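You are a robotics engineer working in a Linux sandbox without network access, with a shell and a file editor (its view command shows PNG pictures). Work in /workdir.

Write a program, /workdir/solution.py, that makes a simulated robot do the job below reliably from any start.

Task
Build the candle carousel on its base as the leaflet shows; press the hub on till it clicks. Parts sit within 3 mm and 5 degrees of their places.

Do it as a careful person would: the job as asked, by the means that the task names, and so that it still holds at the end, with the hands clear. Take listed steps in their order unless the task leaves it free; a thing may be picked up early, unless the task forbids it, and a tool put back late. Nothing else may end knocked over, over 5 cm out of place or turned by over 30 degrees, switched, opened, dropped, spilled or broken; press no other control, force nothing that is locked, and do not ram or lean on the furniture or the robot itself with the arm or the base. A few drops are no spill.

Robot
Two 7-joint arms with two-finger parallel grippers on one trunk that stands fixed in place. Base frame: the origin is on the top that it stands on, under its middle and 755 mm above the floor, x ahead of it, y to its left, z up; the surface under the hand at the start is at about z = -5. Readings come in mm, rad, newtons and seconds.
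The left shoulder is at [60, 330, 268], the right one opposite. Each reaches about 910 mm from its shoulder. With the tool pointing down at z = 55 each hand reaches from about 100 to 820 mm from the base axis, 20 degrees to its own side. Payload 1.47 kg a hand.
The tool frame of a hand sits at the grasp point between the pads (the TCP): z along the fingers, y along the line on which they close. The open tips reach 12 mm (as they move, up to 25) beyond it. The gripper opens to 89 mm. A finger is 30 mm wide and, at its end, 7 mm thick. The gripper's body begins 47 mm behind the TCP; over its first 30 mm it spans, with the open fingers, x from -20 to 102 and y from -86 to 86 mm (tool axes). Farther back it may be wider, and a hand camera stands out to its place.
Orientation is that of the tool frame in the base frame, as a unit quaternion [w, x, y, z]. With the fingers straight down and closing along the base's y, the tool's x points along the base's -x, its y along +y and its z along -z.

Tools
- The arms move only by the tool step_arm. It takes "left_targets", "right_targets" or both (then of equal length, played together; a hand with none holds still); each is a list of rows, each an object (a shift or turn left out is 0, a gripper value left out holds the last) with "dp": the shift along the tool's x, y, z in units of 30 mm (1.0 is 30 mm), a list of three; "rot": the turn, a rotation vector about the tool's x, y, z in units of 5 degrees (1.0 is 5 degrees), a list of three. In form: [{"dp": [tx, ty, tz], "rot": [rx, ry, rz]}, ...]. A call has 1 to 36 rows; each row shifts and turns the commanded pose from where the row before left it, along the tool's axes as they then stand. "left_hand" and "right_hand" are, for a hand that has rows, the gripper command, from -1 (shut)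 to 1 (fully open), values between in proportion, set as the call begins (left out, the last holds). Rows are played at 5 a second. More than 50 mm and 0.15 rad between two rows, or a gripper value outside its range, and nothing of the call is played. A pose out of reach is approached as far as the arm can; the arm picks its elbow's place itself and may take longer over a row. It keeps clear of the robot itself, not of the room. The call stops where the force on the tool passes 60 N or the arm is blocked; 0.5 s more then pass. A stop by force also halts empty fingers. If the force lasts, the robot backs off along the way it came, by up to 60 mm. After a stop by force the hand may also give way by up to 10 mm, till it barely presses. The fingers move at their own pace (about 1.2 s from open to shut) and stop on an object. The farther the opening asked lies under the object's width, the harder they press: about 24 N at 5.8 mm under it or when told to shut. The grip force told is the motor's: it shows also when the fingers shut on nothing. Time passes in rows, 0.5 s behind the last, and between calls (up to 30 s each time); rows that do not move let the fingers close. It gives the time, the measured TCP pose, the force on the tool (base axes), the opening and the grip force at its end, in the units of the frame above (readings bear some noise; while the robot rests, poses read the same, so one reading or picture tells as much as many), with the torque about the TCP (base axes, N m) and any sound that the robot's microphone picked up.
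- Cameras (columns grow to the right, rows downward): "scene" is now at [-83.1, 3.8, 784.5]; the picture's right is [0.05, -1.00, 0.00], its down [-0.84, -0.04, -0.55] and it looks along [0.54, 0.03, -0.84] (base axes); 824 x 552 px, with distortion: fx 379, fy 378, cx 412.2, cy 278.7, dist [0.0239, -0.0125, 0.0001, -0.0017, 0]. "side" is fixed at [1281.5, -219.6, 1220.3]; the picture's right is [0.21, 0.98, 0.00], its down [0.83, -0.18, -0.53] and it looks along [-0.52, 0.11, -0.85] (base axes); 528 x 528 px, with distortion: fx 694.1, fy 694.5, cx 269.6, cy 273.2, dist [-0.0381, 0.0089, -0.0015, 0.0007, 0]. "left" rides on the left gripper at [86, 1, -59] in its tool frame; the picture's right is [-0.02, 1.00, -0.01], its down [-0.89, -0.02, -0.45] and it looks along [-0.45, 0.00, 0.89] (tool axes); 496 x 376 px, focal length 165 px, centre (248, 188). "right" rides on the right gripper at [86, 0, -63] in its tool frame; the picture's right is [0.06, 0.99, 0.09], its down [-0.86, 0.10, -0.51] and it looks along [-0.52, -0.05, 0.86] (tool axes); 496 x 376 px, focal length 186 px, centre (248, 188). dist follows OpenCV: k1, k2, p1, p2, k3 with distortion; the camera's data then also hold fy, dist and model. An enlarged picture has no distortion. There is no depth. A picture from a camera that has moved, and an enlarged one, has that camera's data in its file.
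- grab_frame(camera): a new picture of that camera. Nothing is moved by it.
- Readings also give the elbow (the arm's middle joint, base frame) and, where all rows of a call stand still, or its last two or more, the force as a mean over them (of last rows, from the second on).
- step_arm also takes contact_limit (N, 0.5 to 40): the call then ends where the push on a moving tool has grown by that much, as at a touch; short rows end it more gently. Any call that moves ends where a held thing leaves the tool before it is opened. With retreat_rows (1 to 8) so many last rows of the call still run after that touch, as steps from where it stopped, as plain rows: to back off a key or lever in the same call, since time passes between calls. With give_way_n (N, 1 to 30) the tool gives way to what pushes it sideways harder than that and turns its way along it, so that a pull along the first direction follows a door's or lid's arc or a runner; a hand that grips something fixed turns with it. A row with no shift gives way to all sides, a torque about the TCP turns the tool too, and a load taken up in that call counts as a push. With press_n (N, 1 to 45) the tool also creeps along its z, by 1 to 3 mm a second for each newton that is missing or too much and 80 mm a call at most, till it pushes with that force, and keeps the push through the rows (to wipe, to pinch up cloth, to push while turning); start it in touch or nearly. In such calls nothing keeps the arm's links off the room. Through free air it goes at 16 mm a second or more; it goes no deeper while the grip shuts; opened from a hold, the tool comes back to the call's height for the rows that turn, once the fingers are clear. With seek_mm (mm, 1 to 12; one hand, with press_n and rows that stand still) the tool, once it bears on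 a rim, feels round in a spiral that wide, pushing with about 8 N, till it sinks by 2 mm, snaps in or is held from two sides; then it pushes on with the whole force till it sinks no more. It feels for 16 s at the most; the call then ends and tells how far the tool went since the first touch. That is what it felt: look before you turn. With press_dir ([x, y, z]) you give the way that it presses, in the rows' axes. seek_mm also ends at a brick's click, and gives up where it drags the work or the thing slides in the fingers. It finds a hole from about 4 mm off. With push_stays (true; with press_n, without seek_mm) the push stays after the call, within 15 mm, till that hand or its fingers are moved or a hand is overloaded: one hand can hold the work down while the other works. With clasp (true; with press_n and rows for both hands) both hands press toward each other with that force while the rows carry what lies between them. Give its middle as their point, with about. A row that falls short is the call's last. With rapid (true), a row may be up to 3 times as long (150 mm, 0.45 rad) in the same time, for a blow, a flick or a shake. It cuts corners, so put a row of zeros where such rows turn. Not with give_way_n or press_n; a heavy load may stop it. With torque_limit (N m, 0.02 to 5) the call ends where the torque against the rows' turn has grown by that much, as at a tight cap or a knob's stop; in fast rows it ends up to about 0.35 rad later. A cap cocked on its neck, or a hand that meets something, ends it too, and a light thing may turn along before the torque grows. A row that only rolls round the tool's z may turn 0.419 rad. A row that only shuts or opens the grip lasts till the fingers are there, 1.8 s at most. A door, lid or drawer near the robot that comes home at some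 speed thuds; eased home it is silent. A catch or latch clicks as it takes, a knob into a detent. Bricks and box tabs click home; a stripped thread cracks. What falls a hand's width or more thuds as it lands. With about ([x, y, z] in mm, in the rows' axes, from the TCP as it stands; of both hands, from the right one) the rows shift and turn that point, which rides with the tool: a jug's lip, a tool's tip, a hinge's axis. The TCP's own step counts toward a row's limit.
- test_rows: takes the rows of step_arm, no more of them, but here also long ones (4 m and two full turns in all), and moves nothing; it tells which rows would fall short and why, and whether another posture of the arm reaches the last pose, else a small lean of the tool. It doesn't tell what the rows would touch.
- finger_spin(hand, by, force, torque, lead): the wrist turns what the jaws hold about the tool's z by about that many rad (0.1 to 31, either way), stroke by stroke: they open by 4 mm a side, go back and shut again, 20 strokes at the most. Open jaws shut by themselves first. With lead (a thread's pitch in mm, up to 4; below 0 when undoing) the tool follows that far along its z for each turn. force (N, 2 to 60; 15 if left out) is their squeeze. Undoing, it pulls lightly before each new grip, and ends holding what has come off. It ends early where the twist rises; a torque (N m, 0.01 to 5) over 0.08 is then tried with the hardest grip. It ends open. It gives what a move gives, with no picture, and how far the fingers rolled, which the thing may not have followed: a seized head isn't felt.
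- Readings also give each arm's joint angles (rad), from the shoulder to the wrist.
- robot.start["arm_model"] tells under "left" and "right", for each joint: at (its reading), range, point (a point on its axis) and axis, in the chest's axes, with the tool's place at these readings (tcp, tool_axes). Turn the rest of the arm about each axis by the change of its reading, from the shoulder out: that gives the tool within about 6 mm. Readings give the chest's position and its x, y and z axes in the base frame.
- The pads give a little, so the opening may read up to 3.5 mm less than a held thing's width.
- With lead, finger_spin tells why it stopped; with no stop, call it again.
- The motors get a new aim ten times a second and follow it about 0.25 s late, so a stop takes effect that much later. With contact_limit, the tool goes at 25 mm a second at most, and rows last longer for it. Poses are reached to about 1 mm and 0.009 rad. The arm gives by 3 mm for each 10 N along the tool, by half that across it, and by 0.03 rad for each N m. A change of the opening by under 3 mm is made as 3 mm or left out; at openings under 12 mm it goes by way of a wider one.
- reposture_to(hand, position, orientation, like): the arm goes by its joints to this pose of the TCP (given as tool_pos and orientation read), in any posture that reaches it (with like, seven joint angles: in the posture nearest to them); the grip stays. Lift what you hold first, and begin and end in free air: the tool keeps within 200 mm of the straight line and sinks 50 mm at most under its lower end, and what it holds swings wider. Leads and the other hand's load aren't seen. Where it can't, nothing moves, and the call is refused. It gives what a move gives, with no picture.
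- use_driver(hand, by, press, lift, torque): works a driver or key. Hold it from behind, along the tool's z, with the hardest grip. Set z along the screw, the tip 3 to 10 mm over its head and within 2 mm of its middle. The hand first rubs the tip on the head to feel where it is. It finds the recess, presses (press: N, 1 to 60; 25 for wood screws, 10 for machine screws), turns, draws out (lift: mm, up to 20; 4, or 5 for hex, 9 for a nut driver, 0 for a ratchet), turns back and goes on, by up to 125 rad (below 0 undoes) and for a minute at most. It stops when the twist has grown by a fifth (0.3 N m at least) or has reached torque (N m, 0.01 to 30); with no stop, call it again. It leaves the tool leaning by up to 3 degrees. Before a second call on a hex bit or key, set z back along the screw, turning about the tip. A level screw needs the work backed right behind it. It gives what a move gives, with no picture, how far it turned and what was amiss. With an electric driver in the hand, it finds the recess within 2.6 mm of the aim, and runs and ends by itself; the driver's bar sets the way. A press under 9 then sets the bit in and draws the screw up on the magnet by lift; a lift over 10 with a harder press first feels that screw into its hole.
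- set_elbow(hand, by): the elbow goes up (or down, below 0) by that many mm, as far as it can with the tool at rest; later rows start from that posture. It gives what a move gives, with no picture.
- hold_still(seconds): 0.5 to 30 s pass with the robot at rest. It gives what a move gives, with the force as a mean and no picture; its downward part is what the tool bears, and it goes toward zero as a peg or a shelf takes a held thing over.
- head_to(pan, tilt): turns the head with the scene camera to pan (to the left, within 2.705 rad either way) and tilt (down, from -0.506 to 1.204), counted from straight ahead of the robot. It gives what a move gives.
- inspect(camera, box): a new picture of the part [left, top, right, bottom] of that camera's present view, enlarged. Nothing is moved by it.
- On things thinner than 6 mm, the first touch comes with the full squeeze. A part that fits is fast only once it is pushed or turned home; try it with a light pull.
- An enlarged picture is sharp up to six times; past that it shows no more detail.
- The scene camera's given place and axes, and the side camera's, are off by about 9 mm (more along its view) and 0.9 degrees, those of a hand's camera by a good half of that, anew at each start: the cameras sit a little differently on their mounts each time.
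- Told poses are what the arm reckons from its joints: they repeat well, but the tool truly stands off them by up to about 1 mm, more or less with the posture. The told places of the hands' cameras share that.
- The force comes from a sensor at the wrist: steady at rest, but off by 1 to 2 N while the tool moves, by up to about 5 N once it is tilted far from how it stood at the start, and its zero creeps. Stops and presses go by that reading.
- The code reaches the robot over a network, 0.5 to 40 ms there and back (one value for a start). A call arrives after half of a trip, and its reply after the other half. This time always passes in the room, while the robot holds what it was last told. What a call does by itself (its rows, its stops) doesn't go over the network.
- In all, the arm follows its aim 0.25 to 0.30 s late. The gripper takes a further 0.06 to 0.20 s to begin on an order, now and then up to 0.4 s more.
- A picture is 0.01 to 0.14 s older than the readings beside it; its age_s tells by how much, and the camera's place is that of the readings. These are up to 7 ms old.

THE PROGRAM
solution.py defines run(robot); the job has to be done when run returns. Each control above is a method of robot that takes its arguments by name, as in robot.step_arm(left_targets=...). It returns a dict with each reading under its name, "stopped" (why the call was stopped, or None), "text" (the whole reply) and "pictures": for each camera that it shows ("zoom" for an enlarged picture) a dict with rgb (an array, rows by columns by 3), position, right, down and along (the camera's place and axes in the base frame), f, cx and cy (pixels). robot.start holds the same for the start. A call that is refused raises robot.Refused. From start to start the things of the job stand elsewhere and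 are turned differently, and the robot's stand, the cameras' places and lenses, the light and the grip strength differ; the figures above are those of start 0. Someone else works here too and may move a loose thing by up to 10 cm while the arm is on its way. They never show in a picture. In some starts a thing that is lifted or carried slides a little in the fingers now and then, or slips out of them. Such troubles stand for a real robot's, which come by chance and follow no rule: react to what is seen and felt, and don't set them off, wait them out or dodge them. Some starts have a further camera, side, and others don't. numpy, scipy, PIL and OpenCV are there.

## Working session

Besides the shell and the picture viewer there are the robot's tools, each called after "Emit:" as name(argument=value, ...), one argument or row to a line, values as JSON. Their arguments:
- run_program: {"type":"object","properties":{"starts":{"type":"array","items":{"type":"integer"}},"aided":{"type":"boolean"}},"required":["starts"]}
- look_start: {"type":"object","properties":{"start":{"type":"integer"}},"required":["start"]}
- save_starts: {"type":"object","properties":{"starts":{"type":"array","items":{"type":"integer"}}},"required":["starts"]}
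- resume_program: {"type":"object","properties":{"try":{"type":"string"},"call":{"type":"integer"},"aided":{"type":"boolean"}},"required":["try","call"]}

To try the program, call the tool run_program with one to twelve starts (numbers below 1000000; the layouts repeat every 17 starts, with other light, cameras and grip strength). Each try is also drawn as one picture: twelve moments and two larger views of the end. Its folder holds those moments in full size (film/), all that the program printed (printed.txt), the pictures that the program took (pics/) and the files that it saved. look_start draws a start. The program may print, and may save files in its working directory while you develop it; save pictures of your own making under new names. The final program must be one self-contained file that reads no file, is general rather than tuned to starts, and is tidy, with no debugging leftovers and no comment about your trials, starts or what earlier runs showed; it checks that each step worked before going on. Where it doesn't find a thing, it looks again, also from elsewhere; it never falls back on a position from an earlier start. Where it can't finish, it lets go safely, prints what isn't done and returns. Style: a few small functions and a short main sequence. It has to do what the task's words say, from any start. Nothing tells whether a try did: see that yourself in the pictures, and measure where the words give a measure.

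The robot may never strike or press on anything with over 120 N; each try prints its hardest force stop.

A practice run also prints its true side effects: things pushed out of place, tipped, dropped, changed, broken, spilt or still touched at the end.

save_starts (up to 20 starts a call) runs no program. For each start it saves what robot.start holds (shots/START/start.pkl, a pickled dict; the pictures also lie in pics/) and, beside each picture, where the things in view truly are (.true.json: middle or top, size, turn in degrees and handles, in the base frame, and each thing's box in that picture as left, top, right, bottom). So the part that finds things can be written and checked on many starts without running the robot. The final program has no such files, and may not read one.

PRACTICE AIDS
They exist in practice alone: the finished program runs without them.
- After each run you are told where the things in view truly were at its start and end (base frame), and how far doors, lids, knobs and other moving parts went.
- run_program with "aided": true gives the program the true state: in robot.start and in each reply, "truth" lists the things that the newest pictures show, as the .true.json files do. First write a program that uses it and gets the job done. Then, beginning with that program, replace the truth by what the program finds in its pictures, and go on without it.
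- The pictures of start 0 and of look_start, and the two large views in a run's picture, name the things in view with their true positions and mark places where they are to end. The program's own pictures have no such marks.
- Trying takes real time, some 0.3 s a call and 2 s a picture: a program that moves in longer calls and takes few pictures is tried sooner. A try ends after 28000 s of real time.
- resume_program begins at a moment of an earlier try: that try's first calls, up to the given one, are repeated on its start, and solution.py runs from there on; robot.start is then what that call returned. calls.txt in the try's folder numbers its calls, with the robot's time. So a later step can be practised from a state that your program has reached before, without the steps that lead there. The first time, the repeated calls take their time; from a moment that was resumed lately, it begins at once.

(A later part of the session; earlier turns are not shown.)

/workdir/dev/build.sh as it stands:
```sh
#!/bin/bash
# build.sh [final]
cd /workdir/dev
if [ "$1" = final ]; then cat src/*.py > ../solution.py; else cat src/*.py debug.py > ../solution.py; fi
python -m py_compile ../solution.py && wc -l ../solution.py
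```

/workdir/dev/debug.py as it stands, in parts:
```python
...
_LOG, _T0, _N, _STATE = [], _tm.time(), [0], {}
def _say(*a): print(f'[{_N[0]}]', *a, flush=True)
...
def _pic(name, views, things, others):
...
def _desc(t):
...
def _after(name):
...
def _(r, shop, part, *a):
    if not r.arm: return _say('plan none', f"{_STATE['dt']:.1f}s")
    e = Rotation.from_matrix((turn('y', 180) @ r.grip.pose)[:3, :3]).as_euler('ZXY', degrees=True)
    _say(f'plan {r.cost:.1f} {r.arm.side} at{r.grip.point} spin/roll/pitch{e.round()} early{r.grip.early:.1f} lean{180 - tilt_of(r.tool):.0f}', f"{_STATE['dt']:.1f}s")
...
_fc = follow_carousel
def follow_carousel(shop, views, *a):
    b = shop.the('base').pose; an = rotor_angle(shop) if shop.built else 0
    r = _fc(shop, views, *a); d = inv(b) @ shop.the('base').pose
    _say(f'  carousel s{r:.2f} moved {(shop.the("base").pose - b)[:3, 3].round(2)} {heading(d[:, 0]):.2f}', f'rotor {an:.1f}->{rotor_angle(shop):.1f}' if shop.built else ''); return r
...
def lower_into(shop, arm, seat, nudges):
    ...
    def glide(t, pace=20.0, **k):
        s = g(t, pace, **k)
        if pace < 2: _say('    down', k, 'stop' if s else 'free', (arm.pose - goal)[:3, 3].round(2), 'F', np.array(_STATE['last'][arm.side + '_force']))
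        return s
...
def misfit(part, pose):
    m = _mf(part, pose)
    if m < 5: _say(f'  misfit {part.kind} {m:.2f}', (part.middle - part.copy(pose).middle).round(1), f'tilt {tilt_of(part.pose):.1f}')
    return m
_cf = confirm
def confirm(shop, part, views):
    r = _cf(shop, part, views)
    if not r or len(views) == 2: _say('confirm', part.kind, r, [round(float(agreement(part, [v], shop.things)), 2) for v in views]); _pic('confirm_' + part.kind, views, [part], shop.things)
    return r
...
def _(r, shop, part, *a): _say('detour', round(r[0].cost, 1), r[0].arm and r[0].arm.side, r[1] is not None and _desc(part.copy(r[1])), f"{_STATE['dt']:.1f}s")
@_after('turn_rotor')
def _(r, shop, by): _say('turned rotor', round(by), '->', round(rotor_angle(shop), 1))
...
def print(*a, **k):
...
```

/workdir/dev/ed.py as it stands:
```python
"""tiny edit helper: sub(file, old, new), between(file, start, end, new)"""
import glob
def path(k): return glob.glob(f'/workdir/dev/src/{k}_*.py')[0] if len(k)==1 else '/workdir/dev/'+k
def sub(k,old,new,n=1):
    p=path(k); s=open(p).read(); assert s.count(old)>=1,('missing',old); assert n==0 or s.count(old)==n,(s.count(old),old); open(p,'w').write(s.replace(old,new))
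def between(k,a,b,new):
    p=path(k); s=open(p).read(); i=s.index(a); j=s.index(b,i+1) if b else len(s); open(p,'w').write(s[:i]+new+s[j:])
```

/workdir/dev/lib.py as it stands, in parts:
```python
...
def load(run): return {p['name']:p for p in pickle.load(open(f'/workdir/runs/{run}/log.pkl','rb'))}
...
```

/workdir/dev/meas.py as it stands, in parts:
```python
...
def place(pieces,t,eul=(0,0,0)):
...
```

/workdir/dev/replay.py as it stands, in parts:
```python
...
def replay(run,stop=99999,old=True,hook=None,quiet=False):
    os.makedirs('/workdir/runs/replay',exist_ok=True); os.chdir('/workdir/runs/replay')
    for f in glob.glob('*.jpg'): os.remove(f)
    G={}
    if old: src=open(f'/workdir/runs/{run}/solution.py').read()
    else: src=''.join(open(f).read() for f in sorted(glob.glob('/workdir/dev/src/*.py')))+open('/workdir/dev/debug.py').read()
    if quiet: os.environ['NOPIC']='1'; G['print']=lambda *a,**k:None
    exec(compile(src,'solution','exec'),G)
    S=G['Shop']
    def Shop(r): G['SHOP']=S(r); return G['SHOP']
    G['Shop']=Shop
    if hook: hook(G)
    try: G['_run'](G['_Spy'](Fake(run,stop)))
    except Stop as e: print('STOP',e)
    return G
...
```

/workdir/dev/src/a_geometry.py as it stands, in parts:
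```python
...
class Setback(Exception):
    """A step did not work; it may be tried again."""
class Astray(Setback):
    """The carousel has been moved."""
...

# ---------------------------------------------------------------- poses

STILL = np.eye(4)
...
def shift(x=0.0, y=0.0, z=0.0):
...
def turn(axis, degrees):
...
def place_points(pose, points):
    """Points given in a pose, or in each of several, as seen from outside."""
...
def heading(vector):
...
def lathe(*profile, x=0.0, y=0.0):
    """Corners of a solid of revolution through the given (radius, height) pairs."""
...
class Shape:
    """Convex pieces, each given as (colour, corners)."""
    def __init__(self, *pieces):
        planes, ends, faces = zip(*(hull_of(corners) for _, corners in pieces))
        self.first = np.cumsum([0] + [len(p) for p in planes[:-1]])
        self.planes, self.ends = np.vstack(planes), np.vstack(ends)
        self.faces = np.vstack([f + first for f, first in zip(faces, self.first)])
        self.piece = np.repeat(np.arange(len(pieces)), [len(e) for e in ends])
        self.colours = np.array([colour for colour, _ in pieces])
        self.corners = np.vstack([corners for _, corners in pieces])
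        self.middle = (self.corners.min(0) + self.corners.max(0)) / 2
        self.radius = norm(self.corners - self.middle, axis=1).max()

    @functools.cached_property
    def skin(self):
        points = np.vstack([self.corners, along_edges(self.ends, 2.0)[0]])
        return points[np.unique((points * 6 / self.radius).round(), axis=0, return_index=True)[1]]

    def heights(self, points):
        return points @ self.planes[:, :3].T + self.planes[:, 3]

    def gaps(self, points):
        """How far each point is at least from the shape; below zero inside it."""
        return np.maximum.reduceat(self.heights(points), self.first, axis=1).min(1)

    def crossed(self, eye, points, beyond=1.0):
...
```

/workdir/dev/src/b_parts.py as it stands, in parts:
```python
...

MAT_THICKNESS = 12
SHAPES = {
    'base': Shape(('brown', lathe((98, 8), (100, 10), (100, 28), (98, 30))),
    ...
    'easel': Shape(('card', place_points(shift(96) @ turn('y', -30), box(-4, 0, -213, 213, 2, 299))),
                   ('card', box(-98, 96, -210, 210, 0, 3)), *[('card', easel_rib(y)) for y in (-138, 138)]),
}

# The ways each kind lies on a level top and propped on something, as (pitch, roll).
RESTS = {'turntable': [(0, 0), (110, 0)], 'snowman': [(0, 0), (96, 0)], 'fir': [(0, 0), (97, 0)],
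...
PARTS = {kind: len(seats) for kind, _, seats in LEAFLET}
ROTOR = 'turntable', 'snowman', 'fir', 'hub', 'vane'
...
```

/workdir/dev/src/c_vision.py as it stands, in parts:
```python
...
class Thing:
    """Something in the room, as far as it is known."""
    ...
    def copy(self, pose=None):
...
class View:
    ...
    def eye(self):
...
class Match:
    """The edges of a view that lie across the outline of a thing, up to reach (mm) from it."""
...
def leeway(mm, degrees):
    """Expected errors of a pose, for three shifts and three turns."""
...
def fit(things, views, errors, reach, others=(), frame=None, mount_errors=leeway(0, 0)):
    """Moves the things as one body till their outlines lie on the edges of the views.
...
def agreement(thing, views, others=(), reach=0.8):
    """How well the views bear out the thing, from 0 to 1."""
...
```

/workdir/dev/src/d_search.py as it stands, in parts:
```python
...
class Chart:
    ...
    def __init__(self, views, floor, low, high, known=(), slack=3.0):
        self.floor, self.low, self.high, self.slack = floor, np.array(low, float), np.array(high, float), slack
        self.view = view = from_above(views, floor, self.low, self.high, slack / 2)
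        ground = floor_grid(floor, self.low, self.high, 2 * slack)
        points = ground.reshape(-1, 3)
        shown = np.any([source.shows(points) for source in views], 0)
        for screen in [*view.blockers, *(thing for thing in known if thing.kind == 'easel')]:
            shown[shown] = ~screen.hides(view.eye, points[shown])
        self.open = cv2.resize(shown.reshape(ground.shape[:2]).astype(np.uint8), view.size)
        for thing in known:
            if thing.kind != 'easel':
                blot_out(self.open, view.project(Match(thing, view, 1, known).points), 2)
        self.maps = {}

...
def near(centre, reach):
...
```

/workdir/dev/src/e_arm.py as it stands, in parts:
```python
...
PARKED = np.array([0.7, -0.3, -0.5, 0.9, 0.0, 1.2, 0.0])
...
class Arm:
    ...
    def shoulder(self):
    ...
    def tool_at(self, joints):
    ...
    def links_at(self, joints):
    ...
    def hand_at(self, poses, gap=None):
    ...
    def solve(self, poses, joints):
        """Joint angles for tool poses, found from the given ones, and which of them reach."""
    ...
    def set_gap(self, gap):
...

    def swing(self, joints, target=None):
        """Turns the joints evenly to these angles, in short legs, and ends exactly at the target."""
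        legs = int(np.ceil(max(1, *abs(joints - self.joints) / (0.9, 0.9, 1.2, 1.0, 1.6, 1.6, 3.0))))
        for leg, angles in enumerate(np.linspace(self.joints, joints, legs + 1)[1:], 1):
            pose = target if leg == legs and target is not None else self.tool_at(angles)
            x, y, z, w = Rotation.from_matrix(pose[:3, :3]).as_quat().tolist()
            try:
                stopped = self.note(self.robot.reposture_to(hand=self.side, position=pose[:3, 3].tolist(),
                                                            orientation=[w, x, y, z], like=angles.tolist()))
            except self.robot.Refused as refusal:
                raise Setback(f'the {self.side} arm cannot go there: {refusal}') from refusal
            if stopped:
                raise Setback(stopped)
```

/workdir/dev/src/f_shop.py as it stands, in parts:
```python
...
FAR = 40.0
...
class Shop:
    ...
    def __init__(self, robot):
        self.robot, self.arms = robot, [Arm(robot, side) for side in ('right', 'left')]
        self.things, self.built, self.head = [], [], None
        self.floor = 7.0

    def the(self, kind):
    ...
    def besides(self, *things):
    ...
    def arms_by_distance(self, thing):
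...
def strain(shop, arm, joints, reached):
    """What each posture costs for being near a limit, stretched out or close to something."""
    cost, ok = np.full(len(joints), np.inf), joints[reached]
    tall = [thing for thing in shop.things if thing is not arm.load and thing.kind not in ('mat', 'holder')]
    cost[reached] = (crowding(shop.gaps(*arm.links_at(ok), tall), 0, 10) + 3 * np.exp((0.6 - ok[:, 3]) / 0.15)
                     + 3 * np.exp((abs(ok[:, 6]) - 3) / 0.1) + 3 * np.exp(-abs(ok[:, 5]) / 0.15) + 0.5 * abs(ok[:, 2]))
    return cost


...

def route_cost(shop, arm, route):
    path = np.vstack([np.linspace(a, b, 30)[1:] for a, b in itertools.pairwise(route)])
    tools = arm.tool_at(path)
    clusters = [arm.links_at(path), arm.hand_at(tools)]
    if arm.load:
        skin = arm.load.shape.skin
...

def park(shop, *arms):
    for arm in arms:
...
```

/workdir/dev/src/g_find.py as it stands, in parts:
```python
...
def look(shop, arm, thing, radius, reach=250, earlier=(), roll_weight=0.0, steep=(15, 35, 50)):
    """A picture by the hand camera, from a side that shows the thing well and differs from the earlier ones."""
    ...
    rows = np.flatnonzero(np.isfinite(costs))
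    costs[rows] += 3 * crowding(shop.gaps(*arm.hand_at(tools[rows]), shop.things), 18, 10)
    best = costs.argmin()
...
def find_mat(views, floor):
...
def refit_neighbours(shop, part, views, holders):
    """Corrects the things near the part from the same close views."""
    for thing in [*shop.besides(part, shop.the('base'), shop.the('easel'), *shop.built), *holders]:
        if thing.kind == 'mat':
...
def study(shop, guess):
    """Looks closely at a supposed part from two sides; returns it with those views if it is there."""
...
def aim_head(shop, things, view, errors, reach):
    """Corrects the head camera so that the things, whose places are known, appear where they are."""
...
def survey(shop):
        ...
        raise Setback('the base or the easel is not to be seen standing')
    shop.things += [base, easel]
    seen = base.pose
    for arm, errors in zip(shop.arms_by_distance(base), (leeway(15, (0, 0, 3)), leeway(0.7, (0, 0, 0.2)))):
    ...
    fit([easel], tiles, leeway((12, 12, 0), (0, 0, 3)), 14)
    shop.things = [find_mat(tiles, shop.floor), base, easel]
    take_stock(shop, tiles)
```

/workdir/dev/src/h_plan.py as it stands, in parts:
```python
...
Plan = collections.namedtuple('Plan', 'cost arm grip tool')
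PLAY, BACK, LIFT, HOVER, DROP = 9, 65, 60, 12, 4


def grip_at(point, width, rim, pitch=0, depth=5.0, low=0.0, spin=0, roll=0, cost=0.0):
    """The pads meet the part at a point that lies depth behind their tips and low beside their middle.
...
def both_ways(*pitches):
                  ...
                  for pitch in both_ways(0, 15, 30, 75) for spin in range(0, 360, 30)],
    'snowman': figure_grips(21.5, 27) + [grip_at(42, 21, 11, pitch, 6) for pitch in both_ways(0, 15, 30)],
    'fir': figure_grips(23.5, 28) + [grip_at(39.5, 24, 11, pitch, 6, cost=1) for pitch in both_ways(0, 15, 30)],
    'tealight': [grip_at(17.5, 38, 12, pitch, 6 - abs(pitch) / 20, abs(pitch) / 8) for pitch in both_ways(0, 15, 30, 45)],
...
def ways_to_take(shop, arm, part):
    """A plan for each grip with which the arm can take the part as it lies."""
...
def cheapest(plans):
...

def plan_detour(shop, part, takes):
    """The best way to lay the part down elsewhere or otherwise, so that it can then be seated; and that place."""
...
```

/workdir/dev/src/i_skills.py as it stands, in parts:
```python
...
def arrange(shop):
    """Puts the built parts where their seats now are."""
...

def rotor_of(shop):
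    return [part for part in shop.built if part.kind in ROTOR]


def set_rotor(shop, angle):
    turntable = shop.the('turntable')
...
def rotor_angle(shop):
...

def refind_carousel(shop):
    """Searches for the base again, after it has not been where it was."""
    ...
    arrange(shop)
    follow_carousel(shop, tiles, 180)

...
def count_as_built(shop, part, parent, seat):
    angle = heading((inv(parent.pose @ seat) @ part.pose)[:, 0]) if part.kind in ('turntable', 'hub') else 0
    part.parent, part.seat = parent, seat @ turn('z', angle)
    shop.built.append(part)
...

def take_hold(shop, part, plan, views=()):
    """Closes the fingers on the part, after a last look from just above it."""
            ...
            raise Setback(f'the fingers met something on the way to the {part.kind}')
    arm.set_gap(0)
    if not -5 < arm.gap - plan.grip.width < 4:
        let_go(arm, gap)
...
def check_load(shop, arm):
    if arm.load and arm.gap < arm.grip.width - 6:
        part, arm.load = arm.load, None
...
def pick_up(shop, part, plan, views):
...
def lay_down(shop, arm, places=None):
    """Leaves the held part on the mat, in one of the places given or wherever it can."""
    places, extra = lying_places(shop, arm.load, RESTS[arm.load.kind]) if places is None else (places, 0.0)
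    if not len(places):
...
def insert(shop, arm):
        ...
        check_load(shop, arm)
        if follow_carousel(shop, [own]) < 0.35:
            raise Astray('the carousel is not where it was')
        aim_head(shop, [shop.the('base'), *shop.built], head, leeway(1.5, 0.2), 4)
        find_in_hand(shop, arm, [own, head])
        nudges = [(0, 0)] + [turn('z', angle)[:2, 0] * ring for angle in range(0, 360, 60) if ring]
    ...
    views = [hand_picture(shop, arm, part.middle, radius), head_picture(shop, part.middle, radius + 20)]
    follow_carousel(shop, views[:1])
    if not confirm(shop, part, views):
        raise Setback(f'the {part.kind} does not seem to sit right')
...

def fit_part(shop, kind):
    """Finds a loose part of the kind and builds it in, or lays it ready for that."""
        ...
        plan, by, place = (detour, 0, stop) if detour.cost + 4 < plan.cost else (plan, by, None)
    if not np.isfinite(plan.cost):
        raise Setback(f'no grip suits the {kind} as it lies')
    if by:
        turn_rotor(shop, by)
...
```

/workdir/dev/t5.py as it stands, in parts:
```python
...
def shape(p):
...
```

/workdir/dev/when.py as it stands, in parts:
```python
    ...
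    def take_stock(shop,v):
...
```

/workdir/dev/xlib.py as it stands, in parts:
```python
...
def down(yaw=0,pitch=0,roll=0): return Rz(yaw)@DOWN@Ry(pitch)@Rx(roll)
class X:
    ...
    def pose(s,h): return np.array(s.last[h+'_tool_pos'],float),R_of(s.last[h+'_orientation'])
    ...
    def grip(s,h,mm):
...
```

```bash
cd /workdir/dev
python - <<'E'
from ed import *
# shapes
sub('a','''        self.colours = np.array([colour for colour, _ in pieces])''','''        self.pieces, self.colours = pieces, np.array([colour for colour, _ in pieces])''')
sub('a','''    def heights(self, points):''','''    @functools.cached_property
    def holes(self):
        return Shape(*(piece for piece in self.pieces if piece[0] == 'hole'))

    def heights(self, points):''')
sub('b','''for y in (-138, 138)]),
}''','''for y in (-138, 138)]),
    'trunk': Shape(('dark', lathe((65, -10), (65, 330), x=-15)), ('dark', lathe((60, 330), (60, 900), x=-55)),
                   *[('dark', lathe((60, -10), (60, 170), x=60, y=y)) for y in (-330, 330)]),
}''')
# arm
sub('e','''    def swing(self, joints, target=None):
        """Turns the joints evenly to these angles, in short legs, and ends exactly at the target."""
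        legs = int(np.ceil(max(1, *abs(joints - self.joints) / (0.9, 0.9, 1.2, 1.0, 1.6, 1.6, 3.0))))''','''    def swing(self, joints, target=None, stride=1.0):
        """Turns the joints evenly to these angles, in short legs, and ends exactly at the target."""
        legs = int(np.ceil(max(1, *abs(joints - self.joints) / stride / (0.9, 0.9, 1.2, 1.0, 1.6, 1.6, 3.0))))''')
between('f','def route_cost(','def park(','''def gaps_along(shop, arm, path):
    """For each posture, how far the arm with its load stays from the table and from each thing."""
    tools = arm.tool_at(path)
    clusters = [arm.links_at(path), arm.hand_at(tools)]
    if arm.load:
        skin = arm.load.shape.skin
        clusters.append((place_points(tools @ inv(arm.hold), skin), np.full(len(skin), 1.0)))
    centres, radii = zip(*clusters)
    return shop.gaps(np.hstack(centres), np.concatenate(radii), shop.besides(arm.load))


def leg_cost(shop, arm, start, end, usual):
    """The cost of turning the joints evenly, and how much nearer than usual that comes to a thing."""
    path = np.linspace(start, end, 5 + int(norm((end - start) * (55, 55, 30, 40, 12, 20, 8))))
    gaps = gaps_along(shop, arm, path)[1:]
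    steps = norm(np.diff(arm.tool_at(path)[:, :3, 3], axis=0), axis=1) + 1
    squeeze = (np.minimum(usual, FAR / 2) - gaps).max()
    return steps @ np.exp(-np.maximum(gaps, 0) / 9).sum(1) / 4 + steps.sum() / 150 + max(0, squeeze), squeeze, gaps.min(0)


def postures_above(arm, joints):
    """Postures that have the hand higher: straight up, and tipped back at the shoulder."""
    tools = np.array([shift(z=rise) for rise in (50, 110, 180)]) @ arm.tool_at(joints)
    raised, reached = arm.solve(tools, np.tile(joints, (len(tools), 1)))
    return [*raised[reached], *(joints - np.outer((0.2, 0.55), np.eye(7)[1]))]


def travel(shop, arm, joints, target=None):
    """Takes the arm to a posture, by way of higher ones where things are near."""
    if joints is not PARKED:
        park(shop, *(other for other in shop.arms if other is not arm))
    usual = gaps_along(shop, arm, np.array([arm.joints, joints])).min(0)
    stops = [arm.joints, joints]
    leg = functools.cache(lambda a, b: leg_cost(shop, arm, stops[a], stops[b], usual))
    routes = [(0, 1)]
    if leg(0, 1)[1] > 1:
        firsts, lasts = (postures_above(arm, stop) for stop in stops)
        stops += firsts + lasts
        ways = [()] + [(index,) for index in range(2, len(stops))]
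        routes = [(0, *a, *b, 1) for a in ways[:1 + len(firsts)] for b in [(), *ways[1 + len(firsts):]]]
    route = min(routes, key=lambda one: sum(1 + leg(*pair)[0] for pair in itertools.pairwise(one)))
    if any((leg(*pair)[2] < np.minimum(usual - 3, 2)).any() for pair in itertools.pairwise(route)):
        raise Setback(f'there is no clear way for the {arm.side} arm')
    for a, b in itertools.pairwise(route):
        arm.swing(stops[b], target if b == 1 else None, 0.5 if leg(a, b)[1] > 1 else 1.0)


''')
sub('f','''3 * np.exp(-abs(ok[:, 5]) / 0.15) + 0.5 * abs(ok[:, 2]))''','''3 * np.exp(-abs(ok[:, 5]) / 0.15) + 0.5 * abs(ok[:, 2])
                     + 3 * np.exp((ok[:, 3] - 3) / 0.15))''')
sub('f','''        self.floor = 7.0''','''        self.floor, self.wary = 7.0, 20.0''')
# survey
sub('g','shop.things), 18, 10)','shop.things) - shop.wary, 18, 10)')
sub('g','''    shop.things += [base, easel]
    seen''','''    large = [base, easel, Thing('trunk', STILL)]
    shop.things += large
    take_stock(shop, tiles)
    seen''')
sub('g','''    shop.things = [find_mat(tiles, shop.floor), base, easel]
''','''    shop.things, shop.wary = [find_mat(tiles, shop.floor), *large], 0.0
''')
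sub('g','''shop.besides(part, shop.the('base'), shop.the('easel'), *shop.built)''','''shop.besides(part, *map(shop.the, ('base', 'easel', 'trunk')), *shop.built)''')
sub('d','''        for screen in [*view.blockers, *(thing for thing in known if thing.kind == 'easel')]:''','''        screens = [thing for thing in known if thing.kind in ('easel', 'trunk')]
        for screen in view.blockers + screens:''')
sub('d','''            if thing.kind != 'easel':''','''            if thing not in screens:''')
# grips
sub('h','''for pitch in both_ways(0, 15, 30)],
    'fir\'''','''for pitch in both_ways(0, 15, 30)]
    + [grip_at(47, 21, 11, pitch, 5) for pitch in both_ways(45, 58, 70, 82)],
    'fir\'''')
sub('h','''PLAY, BACK, LIFT, HOVER, DROP = 9, 65, 60, 12, 4
''','''PLAY, BACK, LIFT, HOVER, DROP = 9, 65, 60, 12, 4
# The opening to ask for where a full squeeze would crush the part.
GENTLE = {'tealight': 34.2}
''')
between('h','def plan_detour(','    places, extra','''def find_blocker(shop, part):
    """The loose part, if any, whose going would best let the fingers at this one."""
    everything, costs = shop.things, {}
    for other in shop.besides(part, *shop.built):
        if other.kind in PARTS and norm(other.middle - part.middle) < part.shape.radius + other.shape.radius + 60:
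            shop.things = shop.besides(other)
            costs[other] = 4 * other.failures + cheapest(plan for arm in shop.arms for plan in ways_to_take(shop, arm, part)).cost
            shop.things = everything
    return min((other for other in costs if np.isfinite(costs[other])), key=costs.get, default=None)


def plan_detour(shop, part, takes):
    """The best way to lay the part down elsewhere or otherwise, so that it can then be seated; and that place."""
''')
# carousel
between('i','def follow_carousel(','def refind_carousel(','''def rotor_marks(shop):
    """What shows how the rotor is turned."""
    return [Thing(part.kind, part.pose, part.shape.holes) if part.kind in ('turntable', 'hub') else part
            for part in shop.built if part.kind in ROTOR]


def follow_rotor(shop, views, span):
    def support(angle):
        set_rotor(shop, angle)
        return sum(Match(mark, view, 2.5, shop.things).support() for mark in rotor_marks(shop) for view in views)

    before = rotor_angle(shop)
    set_rotor(shop, before + max(range(-span, span + 1, 6), key=lambda by: support(before + by) - abs(by) / 10))
    marks = rotor_marks(shop)
    fit(marks, views, leeway(0.2, (0.1, 0.1, 3)), 3, shop.things, marks[0].pose)
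    set_rotor(shop, heading((inv(shop.the('base').pose) @ marks[0].pose)[:, 0]))


def follow_carousel(shop, views, head=None, span=24):
    """Brings the place of the base and the turn of the rotor up to date."""
    base = shop.the('base')
    base.pose = shift(z=shop.floor - base.pose[2, 3]) @ base.pose
    arrange(shop)
    steady = [base, *(part for part in shop.built if part.kind not in ('snowman', 'fir', 'vane'))]
    fit(steady, views, leeway((3, 3, 0.4), (0, 0, 2)), 5, shop.things, base.pose)
    arrange(shop)
    if max(agreement(thing, views, shop.things) for thing in steady if thing.kind in ('base', 'beam', 'hub')) < 0.35:
        raise Astray('the carousel is not where it was')
    if head:
        aim_head(shop, steady, head, leeway(1.5, 0.2), 4)
    if shop.built:
        follow_rotor(shop, [*views, head] if head else views, span)


''')
sub('i','''def rotor_of(shop):
    return [part for part in shop.built if part.kind in ROTOR]


''','')
sub('i','follow_carousel(shop, tiles, 180)','follow_carousel(shop, tiles, span=180)')
sub('i','''    part.parent, part.seat = parent, seat @ turn('z', angle)''','''    part.parent, part.seat = parent, seat @ turn('z', angle) @ turn('y', VANE_SAG if part.kind == 'vane' else 0)''')
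sub('b','''MAT_THICKNESS = 12
''','''MAT_THICKNESS, VANE_SAG = 12, 2.5
''')
between('i','def confirm(','# -------------------------------------------------------------','''def look_round(shop, thing, count, radius, reach):
    """Pictures of the carousel or a part of it from several sides, some from low down."""
    views = []
    for _ in range(count):
        views.append(look(shop, shop.arms_by_distance(thing)[0], thing, radius, reach, views, steep=(30, 50, 68)))
    return views


def confirm(shop, part, views):
    """Whether these or better views show a built part in its seat; if not, it counts as loose again."""
    for closer in False, True:
        if closer:
            views = look_round(shop, part, 2, part.shape.radius + 45, 260)
            follow_carousel(shop, views)
        seen = part.copy()
        fit([seen], views, leeway(2, (3, 3, 5)), 4, shop.besides(part))
        if agreement(seen, views, shop.besides(part)) > 0.3 and misfit(seen, part.pose) < 1:
            if part.kind in ('turntable', 'hub'):
                part.seat = part.seat @ turn('z', heading((inv(part.pose) @ seen.pose)[:, 0]))
            arrange(shop)
            return True
    shop.built.remove(part)
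    return False


def check_work(shop):
    """Looks the carousel over from all round; whether every built part is still in its seat."""
    whole = Thing('carousel', shop.the('base').pose, Shape(('wood', lathe((80, 30), (80, 170)))))
    views = look_round(shop, whole, 3, 130, 330)
    follow_carousel(shop, views)
    bearing = [part.parent for part in shop.built]
    return all([confirm(shop, part, views) for part in list(shop.built) if part not in bearing])


''')
sub('i','''    arm.set_gap(0)
    if not -5 < arm.gap - plan.grip.width < 4:''','''    arm.set_gap(GENTLE.get(part.kind, 0))
    if not holds(arm, part, plan.grip) or arm.gap > plan.grip.width + 4:''')
sub('i','''def take_hold(''','''def holds(arm, part, grip):
    return arm.gap > max(grip.width - 6, GENTLE.get(part.kind, 0) + 1.5)


def take_hold(''')
sub('i','if arm.load and arm.gap < arm.grip.width - 6:','if arm.load and not holds(arm, arm.load, arm.grip):')
sub('i','''        if follow_carousel(shop, [own]) < 0.35:
            raise Astray('the carousel is not where it was')
        aim_head(shop, [shop.the('base'), *shop.built], head, leeway(1.5, 0.2), 4)
''','''        follow_carousel(shop, [own], head)
''')
sub('i','''    follow_carousel(shop, views[:1])
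''','''    follow_carousel(shop, views[:1], views[1])
''')
sub('i','''    if not np.isfinite(plan.cost):
        raise Setback(f'no grip suits the {kind} as it lies')
''','''    if not any(takes.values()) and (blocker := find_blocker(shop, part)):
        return set_aside(shop, blocker)
    if not np.isfinite(plan.cost):
        raise Setback(f'no grip suits the {kind} as it lies')
''')
sub('i','''def fit_part(''','''def set_aside(shop, blocker):
    """Moves a loose part that is in the way to a free place."""
    blocker.failures += 1
    part, views = study(shop, blocker)
    if part:
        plan = cheapest(plan for arm in shop.arms for plan in ways_to_take(shop, arm, part))
        if not plan.arm:
            raise Setback(f'no grip suits the {part.kind} that is in the way')
        pick_up(shop, part, plan, views)
        lay_down(shop, plan.arm)


def fit_part(''')
between('debug.py','def follow_carousel(','_fh =','''def follow_carousel(shop, views, *a, **k):
    b = shop.the('base').pose; an = rotor_angle(shop) if shop.built else 0
    try: _fc(shop, views, *a, **k)
    except Astray: _pic('astray', views[:3], [shop.the('base'), *shop.built], shop.things); raise
    d = inv(b) @ shop.the('base').pose; dp = (shop.the("base").pose - b)[:3, 3]; da = rotor_angle(shop) - an if shop.built else 0
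    if norm(dp) > 1.5 or abs(heading(d[:, 0])) > 1 or abs(da) > 2: _say(f'  carousel moved {dp.round(2)} {heading(d[:, 0]):.2f}', f'rotor {an:.1f}->{an + da:.1f}')
''')
sub('debug.py','if m < 5: _say','if .6 < m < 5: _say')
sub('debug.py',"_say('    down', k, ","_say('    down', k['contact_limit'], ")
sub('debug.py',"@_after('turn_rotor')","""@_after('find_blocker')
def _(r, shop, part): _say('blocker', r and _desc(r))
@_after('turn_rotor')""")
sub('debug.py',"""    if not r.arm: return _say('plan none', f"{_STATE['dt']:.1f}s")""","""    if _STATE.get('pn') == _N[0]: return
    _STATE['pn'] = _N[0]
    if not r.arm: return _say('plan none', {k.side: len(v) for k, v in a[0].items()})""")
E
grep -n "aim_head" src/*.py; ./build.sh; cat > r2.py <<'E'
from replay import *
import time
G=replay('018_start3',74,True,None,True); sh=G['SHOP']
N={}; exec(compile(''.join(open(f).read() for f in sorted(glob.glob('/workdir/dev/src/*.py'))),'s','exec'),N)
sh.things.append(N['Thing']('trunk',np.eye(4)))
a=sh.arms[1]
a.swing=lambda j,t,s:print(' swing',np.round(j,2),a.tool_at(j)[:3,3].round(),s)
t=time.time(); N['travel'](sh,a,np.array([0.75,0.38,0.03,1.73,-0.01,1.03,0.97])); print(time.time()-t)
E
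python r2.py | tail -5
```

```text
src/g_find.py:209:def aim_head(shop, things, view, errors, reach):
src/g_find.py:240:    aim_head(shop, [base], view, leeway(12, 1), 8)
src/i_skills.py:59:        aim_head(shop, steady, head, leeway(1.5, 0.2), 4)
1888 ../solution.py
STOP end
 swing [ 0.89 -0.86  0.02  2.6   0.01  1.41 -0.24] [206. 143. 272.] 0.5
 swing [ 0.75  0.38  0.03  1.73 -0.01  1.03  0.97] [465. -68. 165.] 1.0
0.8195178508758545
```

Emit:
run_program(
  starts=[3,9,0,2,4,6],
)

```text
start 3: the program ran to its end; ended at 333 s after 209 calls; force stops 0; side effects: none; picture: runs/020_start3/film.png
truly, at the start (base frame, mm): carousel base middle [463.0, -73.0, 27.0], turned 131.0 degrees; carousel turntable middle [205.0, 141.0, 71.0], turned -133.0 degrees; carousel fir middle [338.0, 44.0, 44.0], turned -160.0 degrees; carousel snowman middle [367.0, 95.0, 15.0], turned 83.0 degrees; tealight middle [367.0, 127.0, 14.0], turned 177.0 degrees; carousel post middle [276.0, -28.0, 65.0], turned 109.0 degrees; tealight middle [331.0, 169.0, 14.0], turned -50.0 degrees; carousel post middle [231.0, 77.0, 65.0], turned 32.0 degrees; carousel beam middle [431.0, 184.0, 16.0], turned -59.0 degrees; carousel vane middle [673.0, -154.0, 20.0], turned -50.0 degrees; carousel vane middle [604.0, -211.0, 20.0], turned -50.0 degrees; carousel vane middle [535.0, -269.0, 20.0], turned -50.0 degrees; carousel vane middle [766.0, -265.0, 20.0], turned -50.0 degrees; carousel vane middle [697.0, -323.0, 20.0], turned -50.0 degrees; carousel vane middle [628.0, -380.0, 20.0], turned -50.0 degrees; vane hub middle [309.0, 338.0, 28.0], turned 119.0 degrees
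truly, at the end (base frame, mm): carousel base middle [463.0, -73.0, 27.0], turned 131.0 degrees; carousel turntable middle [463.0, -73.0, 103.0], turned 132.0 degrees; carousel fir middle [338.0, 44.0, 44.0], turned -160.0 degrees; carousel snowman middle [367.0, 95.0, 15.0], turned 83.0 degrees; tealight middle [367.0, 127.0, 14.0], turned 177.0 degrees; carousel post middle [277.0, -28.0, 65.0], turned 109.0 degrees; tealight middle [331.0, 169.0, 14.0], turned -50.0 degrees; carousel post middle [180.0, -43.0, -1.0], turned -147.0 degrees; carousel beam middle [431.0, 184.0, 16.0], turned -59.0 degrees; carousel vane middle [673.0, -154.0, 20.0], turned -50.0 degrees; carousel vane middle [604.0, -212.0, 20.0], turned -50.0 degrees; carousel vane middle [535.0, -269.0, 20.0], turned -50.0 degrees; carousel vane middle [766.0, -265.0, 20.0], turned -50.0 degrees; carousel vane middle [697.0, -323.0, 20.0], turned -50.0 degrees; carousel vane middle [628.0, -380.0, 20.0], turned -50.0 degrees; vane hub middle [309.0, 338.0, 28.0], turned 119.0 degrees
Stopped: no loose snowman is to be seen. Not built in: snowman, fir, tealight, tealight, post, post, beam, hub, vane, vane, vane, vane, vane, vane.
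[209] END setbacks 0 real 515s cpu 107s sim 332.6

start 9: the program ran to its end; ended at 890 s after 625 calls; force stops 0; side effects: car vane3 is still touched; picture: runs/020_start9/film.png
truly, at the start (base frame, mm): carousel base middle [381.0, -40.0, 32.0], turned 47.0 degrees; carousel turntable middle [84.0, 128.0, 76.0], turned 156.0 degrees; carousel fir middle [589.0, 3.0, 45.0], turned 2.0 degrees; carousel snowman middle [440.0, 152.0, 40.0], turned 172.0 degrees; tealight middle [493.0, 77.0, 19.0], turned 39.0 degrees; carousel post middle [244.0, -14.0, 70.0], turned -24.0 degrees; tealight middle [250.0, 179.0, 19.0], turned -36.0 degrees; carousel post middle [177.0, 52.0, 74.0], turned 161.0 degrees; carousel beam middle [315.0, 208.0, 21.0], turned -31.0 degrees; carousel vane middle [637.0, -87.0, 25.0], turned -41.0 degrees; carousel vane middle [578.0, -155.0, 25.0], turned -41.0 degrees; carousel vane middle [518.0, -222.0, 25.0], turned -41.0 degrees; carousel vane middle [746.0, -183.0, 25.0], turned -41.0 degrees; carousel vane middle [687.0, -251.0, 25.0], turned -41.0 degrees; carousel vane middle [627.0, -318.0, 25.0], turned -41.0 degrees; vane hub middle [245.0, 319.0, 33.0], turned 32.0 degrees
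truly, at the end (base frame, mm): carousel base middle [383.0, -39.0, 32.0], turned 47.0 degrees; carousel turntable middle [383.0, -39.0, 108.0], turned -130.0 degrees; carousel fir middle [405.0, -14.0, 78.0], turned -5.0 degrees; carousel snowman middle [361.0, -66.0, 73.0], turned 67.0 degrees; tealight middle [438.0, -89.0, 36.0], turned -50.0 degrees; carousel post middle [430.0, 12.0, 88.0], turned -127.0 degrees; tealight middle [329.0, 11.0, 36.0], turned -66.0 degrees; carousel post middle [336.0, -91.0, 88.0], turned 110.0 degrees; carousel beam middle [383.0, -39.0, 144.0], turned -133.0 degrees; carousel vane middle [638.0, -86.0, 25.0], turned -41.0 degrees; carousel vane middle [579.0, -154.0, 25.0], turned -41.0 degrees; carousel vane middle [520.0, -221.0, 25.0], turned -41.0 degrees; carousel vane middle [719.0, -175.0, 518.0], turned -98.0 degrees; carousel vane middle [688.0, -249.0, 25.0], turned -41.0 degrees; carousel vane middle [629.0, -317.0, 25.0], turned -41.0 degrees; vane hub middle [383.0, -39.0, 185.0], turned 108.0 degrees
Setback: the fingers met something on the way to the vane.
Setback: the fingers met something on the way to the vane.
Setback: there is no clear way for the right arm.
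Setback: there is no clear way for the right arm.
Setback: there is no clear way for the right arm.
Setback: there is no clear way for the right arm.
Setback: there is no clear way for the right arm.
Setback: there is no clear way for the right arm.
Stopped: too many setbacks. Not built in: vane, vane, vane, vane, vane, vane.
Setback: there is no clear way for the right arm.
Setback: there is no clear way for the right arm.
Setback: the right arm cannot go there: it found no way there; nothing moved.
[624] END setbacks 11 real 1236s cpu 208s sim 890.2

start 0: the program ran to its end; ended at 1288 s after 928 calls; force stops 0; side effects: none; picture: runs/020_start0/film.png
truly, at the start (base frame, mm): carousel base middle [454.0, -78.0, 31.0], turned -59.0 degrees; carousel turntable middle [232.0, 214.0, 75.0], turned -160.0 degrees; carousel fir middle [386.0, 57.0, 48.0], turned 120.0 degrees; carousel snowman middle [351.0, 118.0, 43.0], turned 120.0 degrees; tealight middle [442.0, 150.0, 18.0], turned -94.0 degrees; carousel post middle [325.0, 22.0, 73.0], turned 120.0 degrees; tealight middle [374.0, 235.0, 18.0], turned 17.0 degrees; carousel post middle [290.0, 83.0, 73.0], turned 120.0 degrees; carousel beam middle [486.0, 179.0, 20.0], turned -60.0 degrees; carousel vane middle [683.0, -195.0, 25.0], turned -60.0 degrees; carousel vane middle [605.0, -240.0, 25.0], turned -60.0 degrees; carousel vane middle [495.0, -276.0, 13.0], turned -15.0 degrees; carousel vane middle [780.0, -277.0, 15.0], turned 148.0 degrees; carousel vane middle [678.0, -365.0, 25.0], turned -60.0 degrees; carousel vane middle [600.0, -411.0, 25.0], turned -60.0 degrees; vane hub middle [400.0, 341.0, 32.0], turned -91.0 degrees
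truly, at the end (base frame, mm): carousel base middle [454.0, -78.0, 31.0], turned -59.0 degrees; carousel turntable middle [455.0, -78.0, 107.0], turned -60.0 degrees; carousel fir middle [438.0, -48.0, 77.0], turned -92.0 degrees; carousel snowman middle [472.0, -107.0, 72.0], turned 94.0 degrees; tealight middle [391.0, -116.0, 36.0], turned 157.0 degrees; carousel post middle [490.0, -138.0, 87.0], turned 44.0 degrees; tealight middle [518.0, -40.0, 36.0], turned 64.0 degrees; carousel post middle [418.0, -18.0, 87.0], turned 21.0 degrees; carousel beam middle [455.0, -78.0, 143.0], turned -59.0 degrees; carousel vane middle [420.0, -141.0, 177.0], turned -119.0 degrees; carousel vane middle [492.0, -139.0, 177.0], turned -59.0 degrees; carousel vane middle [489.0, -15.0, 177.0], turned 61.0 degrees; carousel vane middle [383.0, -79.0, 177.0], turned -179.0 degrees; carousel vane middle [418.0, -16.0, 177.0], turned 121.0 degrees; carousel vane middle [527.0, -76.0, 177.0], turned 1.0 degrees; vane hub middle [455.0, -78.0, 185.0], turned 61.0 degrees
Setback: the fingers met something on the way to the tealight.
Setback: no grip suits the vane as it lies.
The carousel is built.
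[928] END setbacks 2 real 1737s cpu 308s sim 1288.0

start 2: the program ran to its end; ended at 1012 s after 752 calls; force stops 0; side effects: none; picture: runs/020_start2/film.png
truly, at the start (base frame, mm): carousel base middle [502.0, -71.0, 33.0], turned -168.0 degrees; carousel turntable middle [435.0, 337.0, 77.0], turned -69.0 degrees; carousel fir middle [704.0, -76.0, 45.0], turned -145.0 degrees; carousel snowman middle [671.0, 32.0, 40.0], turned 131.0 degrees; tealight middle [569.0, 168.0, 19.0], turned 177.0 degrees; carousel post middle [422.0, 71.0, 74.0], turned 82.0 degrees; tealight middle [396.0, 182.0, 19.0], turned -98.0 degrees; carousel post middle [407.0, 140.0, 74.0], turned 28.0 degrees; carousel beam middle [611.0, 187.0, 22.0], turned 116.0 degrees; carousel vane middle [726.0, -211.0, 17.0], turned 124.0 degrees; carousel vane middle [606.0, -265.0, 26.0], turned -78.0 degrees; carousel vane middle [465.0, -316.0, 10.0], turned -79.0 degrees; carousel vane middle [725.0, -388.0, 26.0], turned -78.0 degrees; carousel vane middle [637.0, -407.0, 26.0], turned -78.0 degrees; carousel vane middle [549.0, -425.0, 26.0], turned -78.0 degrees; vane hub middle [584.0, 354.0, 34.0], turned -178.0 degrees
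truly, at the end (base frame, mm): carousel base middle [502.0, -70.0, 33.0], turned -168.0 degrees; carousel turntable middle [502.0, -70.0, 109.0], turned -171.0 degrees; carousel fir middle [536.0, -65.0, 78.0], turned -16.0 degrees; carousel snowman middle [469.0, -76.0, 73.0], turned -158.0 degrees; tealight middle [488.0, 2.0, 37.0], turned -14.0 degrees; carousel post middle [422.0, 72.0, 74.0], turned 80.0 degrees; tealight middle [396.0, 183.0, 19.0], turned -98.0 degrees; carousel post middle [407.0, 140.0, 74.0], turned 27.0 degrees; carousel beam middle [611.0, 188.0, 22.0], turned 116.0 degrees; carousel vane middle [726.0, -211.0, 17.0], turned 124.0 degrees; carousel vane middle [606.0, -264.0, 26.0], turned -78.0 degrees; carousel vane middle [465.0, -316.0, 10.0], turned -80.0 degrees; carousel vane middle [724.0, -387.0, 26.0], turned -78.0 degrees; carousel vane middle [636.0, -406.0, 26.0], turned -78.0 degrees; carousel vane middle [548.0, -425.0, 26.0], turned -78.0 degrees; vane hub middle [583.0, 354.0, 34.0], turned -178.0 degrees
Setback: no grip suits the tealight as it lies.
Setback: no grip suits the tealight as it lies.
Stopped: no loose tealight is to be seen. Not built in: tealight, post, post, beam, hub, vane, vane, vane, vane, vane, vane.
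[752] END setbacks 2 real 1202s cpu 182s sim 1012.0

start 4: the program ran to its end; ended at 234 s after 146 calls; force stops 0; side effects: car snowman is still touched; picture: runs/020_start4/film.png
truly, at the start (base frame, mm): carousel base middle [515.0, -101.0, 35.0], turned 88.0 degrees; carousel turntable middle [351.0, 272.0, 79.0], turned -148.0 degrees; carousel fir middle [436.0, 49.0, 48.0], turned 8.0 degrees; carousel snowman middle [528.0, 96.0, 23.0], turned 121.0 degrees; tealight middle [675.0, -32.0, 18.0], turned 133.0 degrees; carousel post middle [395.0, 61.0, 77.0], turned 58.0 degrees; tealight middle [439.0, 214.0, 22.0], turned 3.0 degrees; carousel post middle [382.0, 129.0, 77.0], turned 100.0 degrees; carousel beam middle [600.0, 154.0, 24.0], turned 100.0 degrees; carousel vane middle [705.0, -208.0, 13.0], turned 100.0 degrees; carousel vane middle [569.0, -281.0, 28.0], turned -80.0 degrees; carousel vane middle [480.0, -297.0, 28.0], turned -80.0 degrees; carousel vane middle [705.0, -420.0, 16.0], turned 153.0 degrees; carousel vane middle [595.0, -424.0, 28.0], turned -80.0 degrees; carousel vane middle [506.0, -440.0, 28.0], turned -80.0 degrees; vane hub middle [512.0, 331.0, 36.0], turned 123.0 degrees
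truly, at the end (base frame, mm): carousel base middle [515.0, -100.0, 35.0], turned 88.0 degrees; carousel turntable middle [515.0, -100.0, 111.0], turned 87.0 degrees; carousel fir middle [435.0, 49.0, 48.0], turned 8.0 degrees; carousel snowman middle [462.0, 330.0, 870.0], turned 2.0 degrees; tealight middle [675.0, -32.0, 18.0], turned 132.0 degrees; carousel post middle [395.0, 61.0, 77.0], turned 47.0 degrees; tealight middle [439.0, 214.0, 22.0], turned 3.0 degrees; carousel post middle [382.0, 130.0, 77.0], turned 101.0 degrees; carousel beam middle [599.0, 154.0, 24.0], turned 100.0 degrees; carousel vane middle [705.0, -208.0, 13.0], turned 100.0 degrees; carousel vane middle [569.0, -281.0, 28.0], turned -80.0 degrees; carousel vane middle [480.0, -297.0, 28.0], turned -80.0 degrees; carousel vane middle [705.0, -420.0, 16.0], turned 153.0 degrees; carousel vane middle [594.0, -423.0, 28.0], turned -80.0 degrees; carousel vane middle [506.0, -439.0, 28.0], turned -80.0 degrees; vane hub middle [512.0, 331.0, 36.0], turned 123.0 degrees
Setback: the left arm cannot go there: it found no way there; nothing moved.
Setback: the left arm cannot go there: it found no way there; nothing moved.
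Setback: the left arm cannot go there: it found no way there; nothing moved.
Setback: the left arm cannot go there: it found no way there; nothing moved.
Setback: the left arm cannot go there: it found no way there; nothing moved.
Setback: the left arm cannot go there: it found no way there; nothing moved.
Setback: the left arm cannot go there: it found no way there; nothing moved.
Setback: the left arm cannot go there: it found no way there; nothing moved.
Stopped: too many setbacks. Not built in: snowman, fir, tealight, tealight, post, post, beam, hub, vane, vane, vane, vane, vane, vane.
Setback: the left arm cannot go there: it found no way there; nothing moved.
Setback: the left arm cannot go there: it found no way there; nothing moved.
[136] END setbacks 10 real 410s cpu 90s sim 234.5

start 6: the program ran to its end; ended at 1126 s after 773 calls; force stops 0; side effects: none; picture: runs/020_start6/film.png
truly, at the start (base frame, mm): carousel base middle [531.0, -133.0, 32.0], turned -106.0 degrees; carousel turntable middle [524.0, 272.0, 76.0], turned 127.0 degrees; carousel fir middle [490.0, 49.0, 44.0], turned -62.0 degrees; carousel snowman middle [583.0, 113.0, 39.0], turned -175.0 degrees; tealight middle [586.0, 59.0, 18.0], turned -167.0 degrees; carousel post middle [449.0, 61.0, 73.0], turned 86.0 degrees; tealight middle [607.0, 154.0, 18.0], turned -140.0 degrees; carousel post middle [454.0, 131.0, 73.0], turned -36.0 degrees; carousel beam middle [662.0, 94.0, 21.0], turned -102.0 degrees; carousel vane middle [702.0, -166.0, 7.0], turned -118.0 degrees; carousel vane middle [530.0, -313.0, 25.0], turned -94.0 degrees; carousel vane middle [242.0, -314.0, 4.0], turned -34.0 degrees; carousel vane middle [630.0, -375.0, 13.0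], turned -178.0 degrees; carousel vane middle [519.0, -457.0, 25.0], turned -94.0 degrees; carousel vane middle [430.0, -451.0, 25.0], turned -94.0 degrees; vane hub middle [670.0, 258.0, 33.0], turned 52.0 degrees
truly, at the end (base frame, mm): carousel base middle [531.0, -133.0, 32.0], turned -106.0 degrees; carousel turntable middle [532.0, -133.0, 108.0], turned 69.0 degrees; carousel fir middle [520.0, -165.0, 77.0], turned -156.0 degrees; carousel snowman middle [544.0, -101.0, 72.0], turned -156.0 degrees; tealight middle [460.0, -114.0, 36.0], turned 20.0 degrees; carousel post middle [550.0, -66.0, 88.0], turned 99.0 degrees; tealight middle [603.0, -153.0, 36.0], turned -53.0 degrees; carousel post middle [513.0, -200.0, 88.0], turned 75.0 degrees; carousel beam middle [532.0, -133.0, 144.0], turned -106.0 degrees; carousel vane middle [702.0, -166.0, 7.0], turned -118.0 degrees; carousel vane middle [507.0, -201.0, 178.0], turned -110.0 degrees; carousel vane middle [242.0, -314.0, 4.0], turned -34.0 degrees; carousel vane middle [557.0, -66.0, 178.0], turned 69.0 degrees; carousel vane middle [577.0, -189.0, 178.0], turned -51.0 degrees; carousel vane middle [486.0, -78.0, 178.0], turned 129.0 degrees; vane hub middle [532.0, -133.0, 185.0], turned 69.0 degrees
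Setback: no grip suits the vane as it lies.
Setback: no grip suits the vane as it lies.
Setback: no grip suits the vane as it lies.
Setback: no grip suits the vane as it lies.
Setback: no grip suits the vane as it lies.
Setback: no grip suits the vane as it lies.
Setback: no grip suits the vane as it lies.
Setback: no grip suits the vane as it lies.
Stopped: too many setbacks. Not built in: vane, vane.
[773] END setbacks 8 real 1430s cpu 265s sim 1126.4
```

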